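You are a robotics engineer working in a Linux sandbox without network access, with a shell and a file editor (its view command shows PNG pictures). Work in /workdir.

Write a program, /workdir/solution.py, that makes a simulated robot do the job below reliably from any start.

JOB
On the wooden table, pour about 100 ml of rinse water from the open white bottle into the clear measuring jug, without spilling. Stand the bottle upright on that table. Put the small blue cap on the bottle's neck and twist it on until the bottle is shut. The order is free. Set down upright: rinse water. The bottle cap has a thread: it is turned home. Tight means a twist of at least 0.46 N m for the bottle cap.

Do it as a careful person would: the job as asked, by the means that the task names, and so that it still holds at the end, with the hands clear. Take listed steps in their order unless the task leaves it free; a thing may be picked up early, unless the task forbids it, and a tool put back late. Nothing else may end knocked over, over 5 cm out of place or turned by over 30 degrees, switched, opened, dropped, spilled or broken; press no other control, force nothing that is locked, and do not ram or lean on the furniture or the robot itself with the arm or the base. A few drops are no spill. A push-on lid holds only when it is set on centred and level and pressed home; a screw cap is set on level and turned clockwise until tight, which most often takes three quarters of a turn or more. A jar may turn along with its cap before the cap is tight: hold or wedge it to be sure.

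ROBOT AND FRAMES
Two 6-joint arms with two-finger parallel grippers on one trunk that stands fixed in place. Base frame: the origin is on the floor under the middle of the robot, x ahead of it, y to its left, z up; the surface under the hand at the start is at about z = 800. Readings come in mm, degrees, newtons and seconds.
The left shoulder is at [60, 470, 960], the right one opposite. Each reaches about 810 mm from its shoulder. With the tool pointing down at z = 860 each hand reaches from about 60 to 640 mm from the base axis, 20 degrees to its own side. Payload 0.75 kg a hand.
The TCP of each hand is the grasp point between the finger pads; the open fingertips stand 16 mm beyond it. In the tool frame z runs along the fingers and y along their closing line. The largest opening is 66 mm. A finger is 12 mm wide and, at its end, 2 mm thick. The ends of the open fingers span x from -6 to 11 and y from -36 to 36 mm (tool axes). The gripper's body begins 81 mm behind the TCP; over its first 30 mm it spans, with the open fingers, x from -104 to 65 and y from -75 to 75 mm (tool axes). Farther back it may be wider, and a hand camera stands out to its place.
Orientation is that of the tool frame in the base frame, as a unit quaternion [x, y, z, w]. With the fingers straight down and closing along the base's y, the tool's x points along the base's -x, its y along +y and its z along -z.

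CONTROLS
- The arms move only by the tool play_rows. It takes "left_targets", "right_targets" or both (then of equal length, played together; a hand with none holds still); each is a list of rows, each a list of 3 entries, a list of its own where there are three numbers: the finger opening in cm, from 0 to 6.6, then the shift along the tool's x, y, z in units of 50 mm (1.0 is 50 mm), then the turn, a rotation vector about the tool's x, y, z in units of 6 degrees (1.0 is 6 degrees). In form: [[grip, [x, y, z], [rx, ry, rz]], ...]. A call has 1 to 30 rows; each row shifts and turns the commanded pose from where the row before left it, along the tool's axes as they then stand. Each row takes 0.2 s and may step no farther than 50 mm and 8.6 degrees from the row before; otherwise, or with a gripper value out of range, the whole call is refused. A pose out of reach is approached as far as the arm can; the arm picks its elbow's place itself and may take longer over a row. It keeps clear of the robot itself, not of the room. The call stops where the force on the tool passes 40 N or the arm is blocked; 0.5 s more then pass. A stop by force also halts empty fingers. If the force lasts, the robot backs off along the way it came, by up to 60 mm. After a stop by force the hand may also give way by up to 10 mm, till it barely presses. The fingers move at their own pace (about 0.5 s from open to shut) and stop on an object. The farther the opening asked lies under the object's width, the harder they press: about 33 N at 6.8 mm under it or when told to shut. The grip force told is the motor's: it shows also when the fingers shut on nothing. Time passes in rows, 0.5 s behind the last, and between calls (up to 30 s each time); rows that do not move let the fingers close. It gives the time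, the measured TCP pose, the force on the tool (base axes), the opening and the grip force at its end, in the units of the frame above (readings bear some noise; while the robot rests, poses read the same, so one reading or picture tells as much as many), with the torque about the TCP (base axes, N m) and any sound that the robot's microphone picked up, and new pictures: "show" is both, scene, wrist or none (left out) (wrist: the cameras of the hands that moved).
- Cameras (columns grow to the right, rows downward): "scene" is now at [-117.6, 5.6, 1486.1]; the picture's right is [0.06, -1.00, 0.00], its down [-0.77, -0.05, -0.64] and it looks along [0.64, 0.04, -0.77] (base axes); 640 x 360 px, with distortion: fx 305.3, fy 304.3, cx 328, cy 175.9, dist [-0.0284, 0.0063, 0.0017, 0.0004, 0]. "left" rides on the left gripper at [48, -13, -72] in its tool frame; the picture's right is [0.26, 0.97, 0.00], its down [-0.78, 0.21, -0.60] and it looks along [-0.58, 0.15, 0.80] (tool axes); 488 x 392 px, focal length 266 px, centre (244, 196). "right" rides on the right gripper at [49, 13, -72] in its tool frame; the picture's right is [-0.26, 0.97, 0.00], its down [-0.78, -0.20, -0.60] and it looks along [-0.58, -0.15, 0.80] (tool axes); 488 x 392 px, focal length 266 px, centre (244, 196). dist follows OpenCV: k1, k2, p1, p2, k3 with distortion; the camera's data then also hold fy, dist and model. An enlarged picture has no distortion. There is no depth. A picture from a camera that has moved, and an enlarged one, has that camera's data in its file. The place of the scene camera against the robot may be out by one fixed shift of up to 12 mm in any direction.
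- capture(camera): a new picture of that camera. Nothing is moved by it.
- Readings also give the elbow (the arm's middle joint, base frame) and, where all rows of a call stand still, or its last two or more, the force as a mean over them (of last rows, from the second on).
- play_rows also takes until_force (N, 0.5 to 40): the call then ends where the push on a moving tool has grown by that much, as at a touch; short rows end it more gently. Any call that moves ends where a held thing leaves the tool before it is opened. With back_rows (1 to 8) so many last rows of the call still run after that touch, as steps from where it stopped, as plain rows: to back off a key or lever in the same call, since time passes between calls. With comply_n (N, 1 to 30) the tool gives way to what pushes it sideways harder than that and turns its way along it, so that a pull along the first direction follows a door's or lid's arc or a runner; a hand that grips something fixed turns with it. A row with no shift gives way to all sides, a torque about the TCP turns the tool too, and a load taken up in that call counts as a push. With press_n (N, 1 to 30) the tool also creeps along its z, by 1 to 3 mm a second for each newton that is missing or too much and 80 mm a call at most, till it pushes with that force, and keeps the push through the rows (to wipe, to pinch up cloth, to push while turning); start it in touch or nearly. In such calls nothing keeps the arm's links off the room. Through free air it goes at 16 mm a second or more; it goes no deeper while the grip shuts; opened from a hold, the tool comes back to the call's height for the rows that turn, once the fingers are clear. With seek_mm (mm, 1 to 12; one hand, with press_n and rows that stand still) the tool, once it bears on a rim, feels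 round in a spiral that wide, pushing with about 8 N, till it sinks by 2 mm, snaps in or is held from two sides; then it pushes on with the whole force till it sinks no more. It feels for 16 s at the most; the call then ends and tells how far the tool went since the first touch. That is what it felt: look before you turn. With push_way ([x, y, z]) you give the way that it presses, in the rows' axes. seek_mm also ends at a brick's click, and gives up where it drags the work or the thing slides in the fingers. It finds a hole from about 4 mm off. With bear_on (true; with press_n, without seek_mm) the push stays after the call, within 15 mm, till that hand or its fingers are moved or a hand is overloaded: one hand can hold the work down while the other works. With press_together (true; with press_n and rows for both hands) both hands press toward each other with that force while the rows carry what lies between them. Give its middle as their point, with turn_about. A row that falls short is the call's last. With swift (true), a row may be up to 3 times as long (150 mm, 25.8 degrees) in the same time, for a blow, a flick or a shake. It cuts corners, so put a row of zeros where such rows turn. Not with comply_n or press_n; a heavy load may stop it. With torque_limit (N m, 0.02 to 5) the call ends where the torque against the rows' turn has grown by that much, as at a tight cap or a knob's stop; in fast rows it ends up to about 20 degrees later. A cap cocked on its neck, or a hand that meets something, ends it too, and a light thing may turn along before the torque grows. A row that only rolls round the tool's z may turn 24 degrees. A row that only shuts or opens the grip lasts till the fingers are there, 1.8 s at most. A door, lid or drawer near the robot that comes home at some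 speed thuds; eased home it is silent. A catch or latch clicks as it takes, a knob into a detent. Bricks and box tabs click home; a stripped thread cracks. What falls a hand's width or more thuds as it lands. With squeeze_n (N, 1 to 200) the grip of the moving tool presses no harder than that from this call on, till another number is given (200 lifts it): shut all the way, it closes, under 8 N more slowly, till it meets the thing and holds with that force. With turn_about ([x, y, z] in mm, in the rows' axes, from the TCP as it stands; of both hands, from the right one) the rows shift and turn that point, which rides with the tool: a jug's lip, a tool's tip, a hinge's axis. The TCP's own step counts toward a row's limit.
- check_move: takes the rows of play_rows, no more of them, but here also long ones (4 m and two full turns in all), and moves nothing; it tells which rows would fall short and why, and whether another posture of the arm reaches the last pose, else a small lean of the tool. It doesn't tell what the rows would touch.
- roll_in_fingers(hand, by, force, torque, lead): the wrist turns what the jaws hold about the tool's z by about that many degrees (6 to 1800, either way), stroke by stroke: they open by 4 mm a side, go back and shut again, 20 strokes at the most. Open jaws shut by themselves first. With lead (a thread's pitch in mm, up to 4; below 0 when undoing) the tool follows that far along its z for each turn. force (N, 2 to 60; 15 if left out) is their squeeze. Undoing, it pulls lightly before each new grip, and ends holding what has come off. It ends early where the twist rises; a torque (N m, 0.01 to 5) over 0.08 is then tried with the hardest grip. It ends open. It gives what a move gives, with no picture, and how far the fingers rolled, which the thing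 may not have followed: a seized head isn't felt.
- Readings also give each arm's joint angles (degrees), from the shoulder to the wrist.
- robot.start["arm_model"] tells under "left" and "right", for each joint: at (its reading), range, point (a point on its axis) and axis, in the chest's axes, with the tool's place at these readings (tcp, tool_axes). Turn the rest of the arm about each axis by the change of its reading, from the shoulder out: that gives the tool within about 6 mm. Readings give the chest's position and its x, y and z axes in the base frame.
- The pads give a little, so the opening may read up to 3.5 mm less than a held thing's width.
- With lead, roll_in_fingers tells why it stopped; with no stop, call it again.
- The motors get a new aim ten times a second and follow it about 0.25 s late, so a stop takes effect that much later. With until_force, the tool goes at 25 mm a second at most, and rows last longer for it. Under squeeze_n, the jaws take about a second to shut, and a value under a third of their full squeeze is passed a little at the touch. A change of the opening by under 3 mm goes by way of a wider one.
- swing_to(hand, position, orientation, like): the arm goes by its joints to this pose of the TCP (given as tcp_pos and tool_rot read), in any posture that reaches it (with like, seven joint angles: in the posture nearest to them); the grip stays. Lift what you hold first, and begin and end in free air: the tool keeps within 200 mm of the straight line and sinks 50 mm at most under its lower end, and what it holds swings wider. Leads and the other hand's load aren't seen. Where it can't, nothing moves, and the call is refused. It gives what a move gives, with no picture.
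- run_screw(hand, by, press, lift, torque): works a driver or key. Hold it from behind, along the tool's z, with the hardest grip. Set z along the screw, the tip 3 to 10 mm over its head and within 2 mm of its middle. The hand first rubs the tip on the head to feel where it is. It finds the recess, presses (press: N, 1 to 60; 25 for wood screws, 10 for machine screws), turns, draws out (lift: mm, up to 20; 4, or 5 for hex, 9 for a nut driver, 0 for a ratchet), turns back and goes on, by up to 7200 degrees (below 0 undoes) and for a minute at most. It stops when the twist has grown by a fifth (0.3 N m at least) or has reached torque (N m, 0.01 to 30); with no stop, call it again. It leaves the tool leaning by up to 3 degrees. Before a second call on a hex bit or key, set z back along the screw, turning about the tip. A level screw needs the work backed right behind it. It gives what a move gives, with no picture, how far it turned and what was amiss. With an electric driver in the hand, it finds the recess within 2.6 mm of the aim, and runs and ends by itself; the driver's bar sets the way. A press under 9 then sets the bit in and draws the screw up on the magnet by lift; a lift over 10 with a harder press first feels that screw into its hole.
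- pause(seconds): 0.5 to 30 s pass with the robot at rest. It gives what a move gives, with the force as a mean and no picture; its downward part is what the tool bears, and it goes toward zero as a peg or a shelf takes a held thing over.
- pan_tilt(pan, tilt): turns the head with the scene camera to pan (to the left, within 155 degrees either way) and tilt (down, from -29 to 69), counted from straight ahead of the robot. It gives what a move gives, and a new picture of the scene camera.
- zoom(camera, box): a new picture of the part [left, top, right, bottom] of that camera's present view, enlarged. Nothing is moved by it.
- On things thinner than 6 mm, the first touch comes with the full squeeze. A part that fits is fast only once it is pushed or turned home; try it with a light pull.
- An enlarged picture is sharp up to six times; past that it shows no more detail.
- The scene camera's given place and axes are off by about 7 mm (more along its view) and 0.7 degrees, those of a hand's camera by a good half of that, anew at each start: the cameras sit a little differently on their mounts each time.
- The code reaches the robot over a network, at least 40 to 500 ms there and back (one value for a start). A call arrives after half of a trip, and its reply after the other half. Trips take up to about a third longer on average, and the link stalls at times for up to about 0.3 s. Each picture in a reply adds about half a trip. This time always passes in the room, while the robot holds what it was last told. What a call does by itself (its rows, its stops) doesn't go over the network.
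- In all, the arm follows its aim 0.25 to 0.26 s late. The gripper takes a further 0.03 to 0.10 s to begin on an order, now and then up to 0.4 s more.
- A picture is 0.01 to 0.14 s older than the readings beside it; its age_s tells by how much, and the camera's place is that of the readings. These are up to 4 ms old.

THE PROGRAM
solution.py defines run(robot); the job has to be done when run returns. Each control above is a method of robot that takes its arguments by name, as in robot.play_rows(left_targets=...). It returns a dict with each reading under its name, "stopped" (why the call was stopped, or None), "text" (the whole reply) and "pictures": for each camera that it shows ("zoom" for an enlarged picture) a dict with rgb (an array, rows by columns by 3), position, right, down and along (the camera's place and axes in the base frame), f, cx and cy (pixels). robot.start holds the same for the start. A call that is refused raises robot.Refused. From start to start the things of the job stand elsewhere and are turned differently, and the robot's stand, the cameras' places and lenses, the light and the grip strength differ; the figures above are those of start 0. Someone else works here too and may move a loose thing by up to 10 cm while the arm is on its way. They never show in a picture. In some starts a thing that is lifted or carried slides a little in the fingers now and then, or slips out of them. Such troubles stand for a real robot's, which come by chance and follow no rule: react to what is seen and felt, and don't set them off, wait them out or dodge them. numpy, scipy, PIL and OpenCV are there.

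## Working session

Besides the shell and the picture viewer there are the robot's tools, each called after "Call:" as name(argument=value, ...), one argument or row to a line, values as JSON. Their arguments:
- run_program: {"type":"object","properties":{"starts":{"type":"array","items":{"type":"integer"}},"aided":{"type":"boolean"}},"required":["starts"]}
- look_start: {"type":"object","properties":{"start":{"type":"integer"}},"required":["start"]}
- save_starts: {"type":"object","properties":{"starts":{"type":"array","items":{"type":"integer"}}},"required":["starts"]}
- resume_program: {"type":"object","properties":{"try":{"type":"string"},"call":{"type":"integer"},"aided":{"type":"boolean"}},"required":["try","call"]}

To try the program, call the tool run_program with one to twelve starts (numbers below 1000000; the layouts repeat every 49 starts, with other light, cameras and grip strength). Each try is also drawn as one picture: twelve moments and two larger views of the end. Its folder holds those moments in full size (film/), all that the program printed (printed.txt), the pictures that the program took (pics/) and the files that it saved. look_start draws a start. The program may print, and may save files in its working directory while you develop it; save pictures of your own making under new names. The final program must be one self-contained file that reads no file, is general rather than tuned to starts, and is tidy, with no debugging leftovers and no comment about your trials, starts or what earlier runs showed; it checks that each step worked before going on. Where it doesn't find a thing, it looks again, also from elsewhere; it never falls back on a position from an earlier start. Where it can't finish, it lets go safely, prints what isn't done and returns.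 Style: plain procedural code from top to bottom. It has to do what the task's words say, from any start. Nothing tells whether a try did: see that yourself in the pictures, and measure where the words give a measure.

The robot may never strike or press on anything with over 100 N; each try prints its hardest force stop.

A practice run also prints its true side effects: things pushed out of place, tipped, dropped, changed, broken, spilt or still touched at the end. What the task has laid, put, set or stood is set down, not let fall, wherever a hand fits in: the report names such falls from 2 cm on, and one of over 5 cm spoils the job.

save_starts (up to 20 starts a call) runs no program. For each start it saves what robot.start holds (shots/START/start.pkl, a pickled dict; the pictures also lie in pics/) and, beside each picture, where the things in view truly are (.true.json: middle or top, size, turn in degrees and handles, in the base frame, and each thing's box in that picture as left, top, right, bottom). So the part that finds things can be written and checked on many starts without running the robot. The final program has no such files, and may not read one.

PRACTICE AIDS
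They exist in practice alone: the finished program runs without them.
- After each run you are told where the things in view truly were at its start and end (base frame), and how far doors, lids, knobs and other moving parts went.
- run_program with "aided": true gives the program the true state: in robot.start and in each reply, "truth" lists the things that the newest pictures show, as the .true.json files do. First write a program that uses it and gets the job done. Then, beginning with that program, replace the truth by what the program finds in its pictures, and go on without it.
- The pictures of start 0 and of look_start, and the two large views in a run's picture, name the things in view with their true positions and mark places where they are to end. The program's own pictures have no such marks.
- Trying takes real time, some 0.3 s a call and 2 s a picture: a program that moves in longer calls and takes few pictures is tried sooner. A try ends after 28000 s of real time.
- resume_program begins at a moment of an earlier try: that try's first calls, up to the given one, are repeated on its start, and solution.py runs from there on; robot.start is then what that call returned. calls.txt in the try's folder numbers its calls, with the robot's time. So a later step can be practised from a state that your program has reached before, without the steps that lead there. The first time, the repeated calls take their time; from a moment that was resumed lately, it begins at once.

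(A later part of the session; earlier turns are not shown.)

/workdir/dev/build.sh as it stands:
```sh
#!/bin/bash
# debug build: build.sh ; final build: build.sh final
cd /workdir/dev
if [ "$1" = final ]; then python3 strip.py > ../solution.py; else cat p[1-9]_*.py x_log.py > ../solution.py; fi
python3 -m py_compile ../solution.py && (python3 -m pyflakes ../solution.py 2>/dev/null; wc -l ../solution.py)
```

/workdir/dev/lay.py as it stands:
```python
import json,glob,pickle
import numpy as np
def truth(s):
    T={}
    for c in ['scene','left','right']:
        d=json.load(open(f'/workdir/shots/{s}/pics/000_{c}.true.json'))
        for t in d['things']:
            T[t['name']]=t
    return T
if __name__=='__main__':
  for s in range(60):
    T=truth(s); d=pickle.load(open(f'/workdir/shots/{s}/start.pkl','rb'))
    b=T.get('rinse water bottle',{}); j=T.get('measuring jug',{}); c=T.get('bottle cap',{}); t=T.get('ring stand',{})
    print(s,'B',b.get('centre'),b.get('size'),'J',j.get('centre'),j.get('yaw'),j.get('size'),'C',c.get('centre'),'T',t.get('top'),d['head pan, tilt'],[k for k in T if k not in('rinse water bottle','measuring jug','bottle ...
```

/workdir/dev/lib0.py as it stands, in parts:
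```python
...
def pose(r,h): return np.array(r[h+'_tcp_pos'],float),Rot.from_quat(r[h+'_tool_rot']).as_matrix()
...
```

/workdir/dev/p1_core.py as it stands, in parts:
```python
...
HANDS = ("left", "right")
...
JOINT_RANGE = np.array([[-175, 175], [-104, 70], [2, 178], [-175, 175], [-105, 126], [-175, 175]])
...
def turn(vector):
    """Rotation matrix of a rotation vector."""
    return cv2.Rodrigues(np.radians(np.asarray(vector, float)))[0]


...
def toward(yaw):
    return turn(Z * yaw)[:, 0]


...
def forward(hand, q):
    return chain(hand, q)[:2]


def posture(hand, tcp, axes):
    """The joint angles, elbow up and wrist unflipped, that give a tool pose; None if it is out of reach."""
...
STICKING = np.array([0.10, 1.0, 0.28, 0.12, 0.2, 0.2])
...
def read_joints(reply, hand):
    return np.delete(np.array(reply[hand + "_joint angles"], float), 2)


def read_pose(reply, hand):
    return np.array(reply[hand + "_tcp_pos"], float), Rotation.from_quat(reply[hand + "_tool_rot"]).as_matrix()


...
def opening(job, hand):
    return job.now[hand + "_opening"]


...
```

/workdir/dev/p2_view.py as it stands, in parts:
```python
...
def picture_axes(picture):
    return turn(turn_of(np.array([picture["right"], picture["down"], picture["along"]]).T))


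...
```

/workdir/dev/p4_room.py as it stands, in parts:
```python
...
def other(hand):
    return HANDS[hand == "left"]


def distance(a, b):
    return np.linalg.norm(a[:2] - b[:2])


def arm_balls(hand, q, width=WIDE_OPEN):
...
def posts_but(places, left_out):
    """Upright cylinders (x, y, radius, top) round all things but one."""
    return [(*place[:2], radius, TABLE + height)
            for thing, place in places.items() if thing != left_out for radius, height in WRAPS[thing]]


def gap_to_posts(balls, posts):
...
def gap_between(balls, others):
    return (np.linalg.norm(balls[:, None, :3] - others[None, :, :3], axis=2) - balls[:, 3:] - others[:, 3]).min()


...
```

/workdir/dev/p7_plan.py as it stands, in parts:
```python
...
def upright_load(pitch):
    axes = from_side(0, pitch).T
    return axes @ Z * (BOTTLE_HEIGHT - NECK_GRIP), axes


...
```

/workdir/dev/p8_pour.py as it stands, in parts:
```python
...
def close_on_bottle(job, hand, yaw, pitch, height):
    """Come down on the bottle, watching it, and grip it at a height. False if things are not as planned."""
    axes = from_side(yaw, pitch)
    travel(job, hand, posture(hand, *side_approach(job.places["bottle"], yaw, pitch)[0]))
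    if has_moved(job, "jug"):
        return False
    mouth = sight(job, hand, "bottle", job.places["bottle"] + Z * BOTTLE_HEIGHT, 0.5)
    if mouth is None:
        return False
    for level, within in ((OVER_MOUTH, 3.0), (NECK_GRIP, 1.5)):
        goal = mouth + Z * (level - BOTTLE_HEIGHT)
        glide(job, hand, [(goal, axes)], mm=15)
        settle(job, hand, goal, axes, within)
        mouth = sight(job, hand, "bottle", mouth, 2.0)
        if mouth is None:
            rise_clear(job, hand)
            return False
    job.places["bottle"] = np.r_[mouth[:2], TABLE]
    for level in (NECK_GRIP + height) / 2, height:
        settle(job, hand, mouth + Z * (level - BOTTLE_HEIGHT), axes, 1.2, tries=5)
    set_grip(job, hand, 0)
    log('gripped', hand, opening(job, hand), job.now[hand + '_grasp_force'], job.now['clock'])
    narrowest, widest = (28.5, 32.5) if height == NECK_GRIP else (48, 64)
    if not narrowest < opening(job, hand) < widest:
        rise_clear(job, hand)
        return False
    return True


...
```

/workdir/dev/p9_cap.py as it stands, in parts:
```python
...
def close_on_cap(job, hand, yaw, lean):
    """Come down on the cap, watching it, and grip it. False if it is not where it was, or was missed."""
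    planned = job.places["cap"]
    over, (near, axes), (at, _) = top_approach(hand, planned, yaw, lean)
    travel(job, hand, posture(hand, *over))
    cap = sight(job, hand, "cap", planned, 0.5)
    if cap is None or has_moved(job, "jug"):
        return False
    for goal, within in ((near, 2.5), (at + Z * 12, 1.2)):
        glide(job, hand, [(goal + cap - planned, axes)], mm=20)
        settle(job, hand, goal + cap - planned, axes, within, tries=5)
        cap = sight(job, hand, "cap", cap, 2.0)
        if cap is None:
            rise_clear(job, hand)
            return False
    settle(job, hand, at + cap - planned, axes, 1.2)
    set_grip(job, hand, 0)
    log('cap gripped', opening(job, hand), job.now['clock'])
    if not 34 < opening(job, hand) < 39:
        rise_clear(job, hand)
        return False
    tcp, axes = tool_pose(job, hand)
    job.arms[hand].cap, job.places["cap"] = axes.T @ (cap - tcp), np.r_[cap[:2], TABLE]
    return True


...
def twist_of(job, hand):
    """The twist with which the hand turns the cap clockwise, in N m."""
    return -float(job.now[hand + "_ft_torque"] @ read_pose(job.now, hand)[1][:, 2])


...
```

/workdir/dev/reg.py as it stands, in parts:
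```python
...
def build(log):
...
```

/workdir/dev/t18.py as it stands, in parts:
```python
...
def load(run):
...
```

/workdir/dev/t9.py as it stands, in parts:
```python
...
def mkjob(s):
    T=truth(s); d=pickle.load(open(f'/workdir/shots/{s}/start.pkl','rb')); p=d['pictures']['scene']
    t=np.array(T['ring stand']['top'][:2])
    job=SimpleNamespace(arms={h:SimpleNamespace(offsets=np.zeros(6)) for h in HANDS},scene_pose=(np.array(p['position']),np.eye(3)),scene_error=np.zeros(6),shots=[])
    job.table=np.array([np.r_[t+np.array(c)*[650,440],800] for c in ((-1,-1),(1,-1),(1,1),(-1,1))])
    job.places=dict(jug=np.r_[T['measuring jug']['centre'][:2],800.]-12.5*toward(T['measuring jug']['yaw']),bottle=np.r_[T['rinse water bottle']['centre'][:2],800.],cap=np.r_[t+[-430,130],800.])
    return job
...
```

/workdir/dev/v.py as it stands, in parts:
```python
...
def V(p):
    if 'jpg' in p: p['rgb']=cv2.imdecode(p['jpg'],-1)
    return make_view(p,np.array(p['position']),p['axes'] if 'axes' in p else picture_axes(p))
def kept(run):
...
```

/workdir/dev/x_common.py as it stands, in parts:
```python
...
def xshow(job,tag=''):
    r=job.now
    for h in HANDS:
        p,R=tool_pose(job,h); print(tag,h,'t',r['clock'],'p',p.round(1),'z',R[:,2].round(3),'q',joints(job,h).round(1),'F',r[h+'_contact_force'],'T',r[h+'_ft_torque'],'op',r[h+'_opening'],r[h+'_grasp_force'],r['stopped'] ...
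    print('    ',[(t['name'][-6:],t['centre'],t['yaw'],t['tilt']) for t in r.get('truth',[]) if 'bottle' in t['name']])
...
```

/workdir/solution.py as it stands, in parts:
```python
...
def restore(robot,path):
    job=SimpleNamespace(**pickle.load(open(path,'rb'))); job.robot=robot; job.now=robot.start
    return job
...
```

```bash
cd /workdir/dev; cat > mock.py <<'EOF'
"""Kinematic dry run: exact arms, perception by truth, random disturbances."""
from v import *
import t9, v, io, contextlib
G=v.__dict__
class World:
    def __init__(s,n,trouble):
        s.rng=np.random.default_rng(n); j=t9.mkjob(n); s.table=j.table; s.trouble=trouble
        s.pose={k:[p.copy()+(Z*188 if k=='bottle' else 0),np.eye(3)] for k,p in j.places.items()}
        s.start=pickle.load(open(f'/workdir/shots/{n}/start.pkl','rb'))
        s.q={h:read_joints(s.start,h) for h in HANDS}; s.aim={h:read_pose(s.start,h) for h in HANDS}
        s.open={h:66. for h in HANDS}; s.held={h:None for h in HANDS}; s.t=0; s.ml=0; s.turned=0; s.calls=0; s.notes=[]; s.moved=False; s.mingap=(99,); s.Refused=Exception
    def reply(s):
        r=dict(clock=s.t,stopped=None,text='')
        for h in HANDS:
            p,R=forward(h,s.q[h]); r[h+'_tcp_pos']=p; r[h+'_tool_rot']=Rotation.from_matrix(R).as_quat(); r[h+'_joint angles']=np.insert(s.q[h],2,0); r[h+'_opening']=s.open[h]; r[h+'_grasp_force']=0
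            r[h+'_ft_torque']=-R[:,2]*max(0,s.turned-240)*0.031; r[h+'_contact_force']=np.zeros(3)
        s.calls+=1
        return r
    def play_rows(s,left_targets=None,right_targets=None,**k):
        for h,rows in (('left',left_targets),('right',right_targets)):
            if rows is None: continue
            assert 1<=len(rows)<=30
            for g,d,w in rows:
                d=np.array(d)*50; w=np.array(w)*6; assert np.linalg.norm(d)<=50 and np.linalg.norm(w)<=8.6 and 0<=g<=6.6
                p,R=s.aim[h]; s.aim[h]=p+R@d,R@turn(w); p,R=s.aim[h]; p=p.copy(); s.t+=.2
                if s.held[h]:
                    name,lp,lR=s.held[h]; z=(p+R@lp)[2]
                    floor=988 if name=='bottle' else (978 if distance(p+R@lp,s.pose['bottle'][0])<4 else 800)
                    if z<floor: p[2]+=floor-z
                q=posture(h,p,R)
                if q is None: s.notes.append('unreachable '+h); continue
                if np.any(q<JOINT_RANGE[:,0]) or np.any(q>JOINT_RANGE[:,1]): s.notes.append('limit %s %s'%(h,q.round()))
                if np.abs(q-s.q[h]).max()>40: s.notes.append('jump %s %s'%(h,(q-s.q[h]).round()))
                s.q[h]=q
                if g*10<s.open[h]-1 and not s.held[h]:
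                    s.open[h]=g*10
                    for name,(op,oR) in s.pose.items():
                        l=R.T@(op-p)
                        if name=='bottle' and distance(op,p)<5 and 0<op[2]-p[2]<50: s.open[h]=30.3 if op[2]-p[2]<25 else 56; s.held[h]=[name,l,R.T@oR]
                        if name=='cap' and distance(op,p)<12 and 5<p[2]-op[2]<28: s.open[h]=36.2; s.held[h]=[name,l,R.T@oR]
                elif g*10>s.open[h]:
                    s.open[h]=g*10; s.held[h]=None
                if s.held[h] and s.open[h]<50:
                    name,lp,lR=s.held[h]
                    high=(p+R@lp)[2]>(1005 if name=='bottle' else 820) and not(name=='cap' and distance(p,s.pose['bottle'][0])<30 and p[2]<1010)
                    if high and s.trouble==2 and s.rng.random()<.01: s.held[h][1]=lp=lp-lR[:,2]*s.rng.uniform(5,10); s.notes.append('slide '+name)
                    s.pose[name]=[p+R@lp,R@lR]
                    if high and s.trouble==3 and not s.moved and s.rng.random()<.03 and (R@lR)[2,2]>.99:
                        s.moved=True; s.held[h]=None; s.open[h]=0; s.pose[name][0][2]=988 if name=='bottle' else 800; s.notes.append('drop '+name)
                    if name=='cap' and abs(s.pose[name][0][2]-978)<1: s.turned+=w[2]
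                    if name=='bottle': 
                        tilt=np.degrees(np.arccos(min(1,s.pose[name][1][2,2]))); s.ml=max(s.ml,(tilt-76)*15)
                if s.trouble==1 and not s.moved:
                    name=['bottle','jug','cap'][s.seed%3]
                    if np.linalg.norm(p-s.pose[name][0])<(170 if name!='jug' else 300) and not any(x and x[0]==name for x in s.held.values()):
                        for _ in range(100):
                            new=s.pose[name][0]+toward(s.rng.uniform(0,360))*s.rng.uniform(40,100)
                            if cv2.pointPolygonTest(s.table[:,:2].astype(np.float32),tuple(new[:2]),True)>50 and all(distance(new,o[0])>(140 if 'jug' in (k,name) else 70) for k,o in s.pose.items() if k!=name): break
                        s.pose[name][0]=new; s.moved=True; s.notes.append('moved %s %s'%(name,new.round()))
                balls=arm_balls(h,q,s.open[h])
                s.mingap=min(s.mingap,(gap_between(balls,arm_balls(other(h),s.q[other(h)],s.open[other(h)])),'arms'),(gap_to_posts(balls,posts_but({'jug':s.pose['jug'][0]},'')),'jug'))
                if distance(p,s.pose['bottle'][0])>30 and not (s.held[h] and s.held[h][0]=='bottle'): s.mingap=min(s.mingap,(gap_to_posts(balls,posts_but({'bottle':s.pose['bottle'][0]},'')),'bottle'))
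        s.t+=.7
        return s.reply()
    def pause(s,seconds): s.t+=seconds; return s.reply()
def patch(w):
    def calibrate(job):
        p=w.start['pictures']['scene']; job.scene_pose=np.array(p['position']),picture_axes(p); job.table=w.table
    def confirm(job,camera,thing,place):
        ok=distance(place,w.pose[thing][0])<14
        if ok: job.places[thing]=np.r_[w.pose[thing][0][:2],800.]
        return ok
    def search(job,camera,thing,view): return confirm(job,camera,thing,w.pose[thing][0])
    def sight(job,hand,thing,guess,d): return w.pose[thing][0].copy() if np.linalg.norm(guess-w.pose[thing][0])<15 else None
    def slide_in_fingers(job,hand,pitch):
        if not w.held[hand]: return np.inf
        arm=job.arms[hand]; arm.bottle=w.held[hand][1],arm.bottle[1]
        return (upright_load(pitch)[0]-arm.bottle[0])@arm.bottle[1][:,2]
    def cap_in_fingers(job,hand):
        if not w.held[hand]: return None,None
        job.arms[hand].cap=w.held[hand][1]; return np.r_[w.pose['cap'][0],0,0],None
    def cap_over_neck(job,hand,mouth): return None if cap_in_fingers(job,hand)[0] is None else w.pose['bottle'][0].copy()
    def measure_shot(job,camera): job.shots[-1].ml=w.ml; return True
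    def cap_is_on(job): return True
    def table_tiles(job): return [None]
    def look(job,name): return None
    def checkpoint(job,name): pass
    G.update({k:f for k,f in locals().items() if k!='w'})
trouble=int(sys.argv[1])
for n in map(int,sys.argv[2:]):
    try: w=World(n,trouble)
    except KeyError: continue
    w.seed=n; patch(w); t0=time.process_time(); out=io.StringIO()
    try:
        with contextlib.redirect_stdout(out): G['main'](w)
    except Exception: print(out.getvalue()[-1500:]); traceback.print_exc()
    open(f'/tmp/mock{n}.txt','w').write(out.getvalue()); L=out.getvalue().split('\n')
    print(n,L[-2][:60],'| t',round(w.t),'calls',w.calls,'cpu',round(time.process_time()-t0),'gap',round(w.mingap[0]),w.mingap[1],'grips',sum(l.startswith('gripped') for l in L),sum(l.startswith('cap gripped') for l in L),w.notes[:5],flush=True)
EOF
(timeout 560 python3 mock.py 0 $(seq 0 2 48) > /tmp/pl0.txt 2>&1 &  timeout 560 python3 mock.py 0 $(seq 1 2 48) > /tmp/pl1.txt 2>&1; wait); cat /tmp/pl0.txt /tmp/pl1.txt | head -150
```

```text
0 Not done: the bottle could not be brought over the jug | t 676 calls 409 cpu 20 gap 93 bottle grips 12 0 []
2 Not done: the bottle could not be brought over the jug | t 672 calls 432 cpu 26 gap 42 arms grips 12 0 []
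4 Not done: the bottle could not be brought over the jug | t 647 calls 409 cpu 26 gap 22 jug grips 12 0 []
6 Not done: the bottle could not be brought over the jug | t 619 calls 336 cpu 19 gap 30 jug grips 12 0 []
8 Not done: the bottle could not be brought over the jug | t 683 calls 432 cpu 19 gap 48 jug grips 12 0 []
10 Not done: the bottle could not be brought over the jug | t 683 calls 432 cpu 19 gap 34 jug grips 12 0 []
12 Not done: the bottle could not be brought over the jug | t 731 calls 432 cpu 26 gap -1 jug grips 12 0 []
14 Not done: the bottle could not be brought over the jug | t 589 calls 313 cpu 14 gap 92 bottle grips 12 0 []
16 Not done: the bottle could not be brought over the jug | t 671 calls 409 cpu 16 gap 76 jug grips 12 0 []
18 Not done: the cap is out of reach | t 237 calls 138 cpu 5 gap 15 bottle grips 0 6 []
20 Not done: the cap is out of reach | t 226 calls 128 cpu 5 gap 22 bottle grips 0 6 []
22 Not done: the bottle could not be brought over the jug | t 642 calls 409 cpu 30 gap 78 jug grips 12 0 []
24 Not done: the bottle could not be brought over the jug | t 617 calls 336 cpu 93 gap 65 arms grips 12 0 []
26 Not done: the bottle could not be brought over the jug | t 729 calls 432 cpu 27 gap 76 arms grips 12 0 []
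28 Not done: the bottle could not be brought over the jug | t 710 calls 432 cpu 99 gap 94 bottle grips 12 0 []
30 Not done: the bottle could not be brought over the jug | t 642 calls 409 cpu 55 gap 82 bottle grips 12 0 []
1 Not done: the bottle could not be brought over the jug | t 592 calls 313 cpu 16 gap 70 jug grips 12 0 []
3 Not done: the bottle could not be brought over the jug | t 690 calls 432 cpu 21 gap 67 jug grips 12 0 []
5 Not done: the bottle could not be brought over the jug | t 568 calls 336 cpu 31 gap 56 bottle grips 12 0 []
7 Not done: the bottle could not be brought over the jug | t 717 calls 424 cpu 25 gap 17 jug grips 12 0 []
9 Not done: the bottle could not be brought over the jug | t 619 calls 336 cpu 29 gap 13 jug grips 12 0 []
11 Not done: the bottle could not be brought over the jug | t 589 calls 313 cpu 18 gap 21 jug grips 12 0 []
13 Not done: the bottle could not be brought over the jug | t 664 calls 432 cpu 21 gap 13 jug grips 12 0 []
15 Not done: the bottle could not be brought over the jug | t 690 calls 432 cpu 25 gap 88 bottle grips 12 0 []
17 Not done: the bottle could not be brought over the jug | t 681 calls 432 cpu 24 gap 76 bottle grips 12 0 []
19 Not done: the bottle could not be brought over the jug | t 672 calls 432 cpu 19 gap 66 bottle grips 12 0 []
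21 Not done: the bottle could not be brought over the jug | t 719 calls 432 cpu 33 gap 56 jug grips 12 0 []
23 Not done: the bottle could not be brought over the jug | t 720 calls 432 cpu 30 gap 33 jug grips 12 0 []
25 Not done: the bottle could not be brought over the jug | t 708 calls 432 cpu 25 gap 52 jug grips 12 0 []
27 Not done: the bottle could not be brought over the jug | t 640 calls 409 cpu 17 gap 38 jug grips 12 0 []
Traceback (most recent call last):
  File "/workdir/dev/mock.py", line 98, in <module>
    print(n,L[-2][:60],'| t',round(w.t),'calls',w.calls,'cpu',round(time.process_time()-t0),'gap',round(w.mingap[0]),w.mingap[1],'grips',sum(l.startswith('gripped') for l in L),sum(l.startswith('cap gripped') for l in L),w.notes[:5],flush=True)
                                                                                                                     ~~~~~~~~^^^
IndexError: tuple index out of range
```

```bash
cd /workdir/dev; head -30 /tmp/mock0.txt; head -12 /tmp/mock18.txt
```

```text
  travel left [  0. -12.  80.   0. 100.   0.] [10]
  travel right [  0. -12.  80.   0. 100.   0.] [10]
pour plan 0.7413216925588764 right (0.8913722183355145, 71.45061469667019, 0) (0.7615719286600563, 55.49658435040273, 0, array([585.18978179, -66.02103724, 800.        ]), -1) 7.600000000000003
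  travel right [ 40.  18.  92. 120.  36.  55.] [10]
  settled right 7 [-0.1 -3.6 16.9  0.7 -0.7 -0.3] [-0.1  -1.    0.28 -0.12 -0.2   0.2 ]
  settled right 7 [ 0.2  3.  24.7  1.4 -1.5  0.1] [ 0.1  -1.   -0.28 -0.12 -0.2   0.2 ]
  settled right 4 [  1.3  -1.7 -25.   -1.4   1.5  -0.1] [-0.1   1.    0.28  0.12  0.2  -0.2 ]
  settled right 4 [ 0.2  3.  24.7  1.4 -1.5  0.1] [ 0.1  -1.   -0.28 -0.12 -0.2   0.2 ]
gripped right 56 0 51.20000000000011
  travel right [  0. -12.  80.   0. 100.   0.] [10]
pour plan 0.7413216925588764 right (0.8913722183355145, 71.45061469667019, 0) (0.7615719286600563, 55.49658435040273, 0, array([585.18978179, -66.02103724, 800.        ]), -1) 63.80000000000026
  travel right [ 40.  18.  92. 120.  36.  55.] [10]
  settled right 7 [-0.1 -3.6 16.9  0.7 -0.7 -0.3] [-0.1  -1.    0.28 -0.12 -0.2   0.2 ]
  settled right 7 [ 0.2  3.  24.7  1.4 -1.5  0.1] [ 0.1  -1.   -0.28 -0.12 -0.2   0.2 ]
  settled right 4 [  1.3  -1.7 -25.   -1.4   1.5  -0.1] [-0.1   1.    0.28  0.12  0.2  -0.2 ]
  settled right 4 [ 0.2  3.  24.7  1.4 -1.5  0.1] [ 0.1  -1.   -0.28 -0.12 -0.2   0.2 ]
gripped right 56 0 107.40000000000066
  travel right [  0. -12.  80.   0. 100.   0.] [10]
pour plan 0.7413216925588764 right (0.8913722183355145, 71.45061469667019, 0) (0.7615719286600563, 55.49658435040273, 0, array([585.18978179, -66.02103724, 800.        ]), -1) 120.00000000000081
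  travel right [ 40.  18.  92. 120.  36.  55.] [10]
  settled right 7 [-0.1 -3.6 16.9  0.7 -0.7 -0.3] [-0.1  -1.    0.28 -0.12 -0.2   0.2 ]
  settled right 7 [ 0.2  3.  24.7  1.4 -1.5  0.1] [ 0.1  -1.   -0.28 -0.12 -0.2   0.2 ]
  settled right 4 [  1.3  -1.7 -25.   -1.4   1.5  -0.1] [-0.1   1.    0.28  0.12  0.2  -0.2 ]
  settled right 4 [ 0.2  3.  24.7  1.4 -1.5  0.1] [ 0.1  -1.   -0.28 -0.12 -0.2   0.2 ]
gripped right 56 0 163.5999999999997
  travel right [  0. -12.  80.   0. 100.   0.] [10]
pour plan 0.7413216925588764 right (0.8913722183355145, 71.45061469667019, 0) (0.7615719286600563, 55.49658435040273, 0, array([585.18978179, -66.02103724, 800.        ]), -1) 176.1999999999991
  travel right [ 40.  18.  92. 120.  36.  55.] [10]
  settled right 7 [-0.1 -3.6 16.9  0.7 -0.7 -0.3] [-0.1  -1.    0.28 -0.12 -0.2   0.2 ]
  settled right 7 [ 0.2  3.  24.7  1.4 -1.5  0.1] [ 0.1  -1.   -0.28 -0.12 -0.2   0.2 ]
  travel left [  0. -12.  80.   0. 100.   0.] [10]
  travel right [  0. -12.  80.   0. 100.   0.] [10]
fetch 0.9183508658922198 -29.623748751173814 15 left [540. 200. 855.]
  travel left [30. 19. 67. -0. 79.  0.] [10]
  settled left 0 [-1.  -1.8 -0.  -0.1  0.1  0.2] [ 0.1  -1.    0.28  0.    0.2   0.2 ]
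  settled left 4 [ -7.7   2.  -24.6   1.4   2.6   0.2] [0.1  1.   0.28 0.   0.2  0.2 ]
  settled left 7 [ -5.8   1.  -23.6   1.    1.9   0.2] [ 0.1   1.    0.28  0.   -0.2   0.2 ]
cap gripped 0.0 34.29999999999996
  travel left [  0. -12.  80.   0. 100.   0.] [10]
fetch 0.9183508658922198 -29.623748751173814 15 left [540. 200. 855.]
  travel left [30. 19. 67. -0. 79.  0.] [10]
  settled left 0 [-1.  -1.8  0.   0.1 -0.1 -0.6] [ 0.1  -1.    0.28  0.    0.2  -0.2 ]
```

```bash
cd /workdir/dev; python3 - <<'EOF'
s=open('mock.py').read()
s=s.replace("""                if s.held[h]:
                    name,lp,lR=s.held[h]; z=""","""                q=posture(h,p,R)
                if q is None: s.notes.append('unreachable '+h); continue
                p,R=forward(h,np.clip(s.q[h],q-STICKING*1.1,q+STICKING*1.1))
                if s.held[h]:
                    name,lp,lR=s.held[h]; z=""")
s=s.replace("s.mingap=(99,)","s.mingap=(99,'')")
open('mock.py','w').write(s)
EOF
(timeout 560 python3 mock.py 0 $(seq 0 2 48) > /tmp/pl0.txt 2>&1 &  timeout 560 python3 mock.py 0 $(seq 1 2 48) > /tmp/pl1.txt 2>&1; wait); cat /tmp/pl0.txt /tmp/pl1.txt | head -150
```

```text
0 Done: about 102 ml poured, the bottle stands upright and its | t 208 calls 91 cpu 12 gap 12 jug grips 2 1 []
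2 Done: about 102 ml poured, the bottle stands upright and its | t 214 calls 92 cpu 6 gap 12 jug grips 2 1 []
4 Done: about 101 ml poured, the bottle stands upright and its | t 203 calls 89 cpu 13 gap 12 jug grips 2 1 []
6 Done: about 93 ml poured, the bottle stands upright and its  | t 199 calls 88 cpu 9 gap 12 jug grips 2 1 []
8 Done: about 103 ml poured, the bottle stands upright and its | t 207 calls 91 cpu 9 gap 12 jug grips 2 1 []
10 Done: about 103 ml poured, the bottle stands upright and its | t 206 calls 91 cpu 11 gap 12 jug grips 2 1 []
12 Done: about 102 ml poured, the bottle stands upright and its | t 214 calls 92 cpu 20 gap 12 jug grips 2 1 []
14 Done: about 101 ml poured, the bottle stands upright and its | t 210 calls 91 cpu 13 gap 11 jug grips 2 1 []
16 Done: about 101 ml poured, the bottle stands upright and its | t 213 calls 92 cpu 11 gap 12 jug grips 2 1 []
18 Done: about 103 ml poured, the bottle stands upright and its | t 235 calls 104 cpu 7 gap 12 jug grips 2 2 []
20 Done: about 102 ml poured, the bottle stands upright and its | t 237 calls 105 cpu 6 gap 13 jug grips 2 2 []
22 Done: about 101 ml poured, the bottle stands upright and its | t 214 calls 93 cpu 7 gap 11 jug grips 2 1 []
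24 Done: about 101 ml poured, the bottle stands upright and its | t 249 calls 108 cpu 15 gap 13 jug grips 3 1 []
26 Done: about 103 ml poured, the bottle stands upright and its | t 216 calls 93 cpu 6 gap 12 jug grips 2 1 []
28 Done: about 101 ml poured, the bottle stands upright and its | t 250 calls 107 cpu 17 gap 12 jug grips 3 1 []
30 Done: about 101 ml poured, the bottle stands upright and its | t 241 calls 103 cpu 12 gap 12 jug grips 3 1 []
32 Done: about 103 ml poured, the bottle stands upright and its | t 245 calls 106 cpu 9 gap 12 jug grips 3 1 []
34 Done: about 102 ml poured, the bottle stands upright and its | t 207 calls 91 cpu 8 gap 12 jug grips 2 1 []
36 Done: about 101 ml poured, the bottle stands upright and its | t 208 calls 90 cpu 10 gap 11 jug grips 2 1 []
38 Done: about 103 ml poured, the bottle stands upright and its | t 207 calls 91 cpu 7 gap 12 jug grips 2 1 []
40 Done: about 102 ml poured, the bottle stands upright and its | t 215 calls 92 cpu 5 gap 13 jug grips 2 1 []
42 Done: about 100 ml poured, the bottle stands upright and its | t 251 calls 106 cpu 12 gap 12 jug grips 3 1 []
44 Done: about 102 ml poured, the bottle stands upright and its | t 217 calls 93 cpu 5 gap 12 jug grips 2 1 []
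46 Done: about 102 ml poured, the bottle stands upright and its | t 218 calls 95 cpu 6 gap 12 jug grips 2 1 []
48 Done: about 102 ml poured, the bottle stands upright and its | t 234 calls 105 cpu 6 gap 13 jug grips 2 2 []
1 Done: about 101 ml poured, the bottle stands upright and its | t 211 calls 91 cpu 12 gap 12 jug grips 2 1 []
3 Done: about 103 ml poured, the bottle stands upright and its | t 214 calls 93 cpu 9 gap 12 jug grips 2 1 []
5 Done: about 101 ml poured, the bottle stands upright and its | t 212 calls 93 cpu 15 gap 12 jug grips 2 1 []
7 Done: about 103 ml poured, the bottle stands upright and its | t 204 calls 91 cpu 7 gap 12 jug grips 2 1 []
9 Done: about 102 ml poured, the bottle stands upright and its | t 212 calls 92 cpu 7 gap 12 jug grips 2 1 []
11 Done: about 101 ml poured, the bottle stands upright and its | t 209 calls 90 cpu 9 gap 12 jug grips 2 1 []
13 Done: about 102 ml poured, the bottle stands upright and its | t 210 calls 93 cpu 8 gap 12 jug grips 2 1 []
15 Done: about 101 ml poured, the bottle stands upright and its | t 212 calls 92 cpu 7 gap 12 jug grips 2 1 []
17 Done: about 102 ml poured, the bottle stands upright and its | t 214 calls 92 cpu 6 gap 12 jug grips 2 1 []
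19 Done: about 102 ml poured, the bottle stands upright and its | t 214 calls 92 cpu 8 gap 13 jug grips 2 1 []
21 Done: about 102 ml poured, the bottle stands upright and its | t 218 calls 94 cpu 10 gap 12 jug grips 2 1 []
23 Done: about 102 ml poured, the bottle stands upright and its | t 216 calls 94 cpu 7 gap 12 jug grips 2 1 []
25 Done: about 101 ml poured, the bottle stands upright and its | t 212 calls 93 cpu 6 gap 12 jug grips 2 1 []
27 Done: about 101 ml poured, the bottle stands upright and its | t 205 calls 90 cpu 10 gap 12 jug grips 2 1 []
29 Done: about 103 ml poured, the bottle stands upright and its | t 239 calls 106 cpu 7 gap 12 jug grips 2 2 []
31 Done: about 101 ml poured, the bottle stands upright and its | t 210 calls 91 cpu 9 gap 12 jug grips 2 1 []
33 Done: about 101 ml poured, the bottle stands upright and its | t 206 calls 90 cpu 9 gap 12 jug grips 2 1 []
35 Done: about 103 ml poured, the bottle stands upright and its | t 215 calls 94 cpu 8 gap 12 jug grips 2 1 []
37 Done: about 103 ml poured, the bottle stands upright and its | t 209 calls 92 cpu 9 gap 12 jug grips 2 1 []
39 Done: about 103 ml poured, the bottle stands upright and its | t 207 calls 91 cpu 8 gap 12 jug grips 2 1 []
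41 Done: about 101 ml poured, the bottle stands upright and its | t 219 calls 94 cpu 5 gap 11 jug grips 2 1 []
43 Done: about 101 ml poured, the bottle stands upright and its | t 213 calls 93 cpu 5 gap 12 jug grips 2 1 []
45 Done: about 98 ml poured, the bottle stands upright and its  | t 249 calls 108 cpu 11 gap 13 jug grips 3 1 []
47 Done: about 102 ml poured, the bottle stands upright and its | t 244 calls 105 cpu 27 gap 8 bottle grips 3 1 []
```

```bash
cd /workdir/dev; ./build.sh
```

```text
1599 ../solution.py
```

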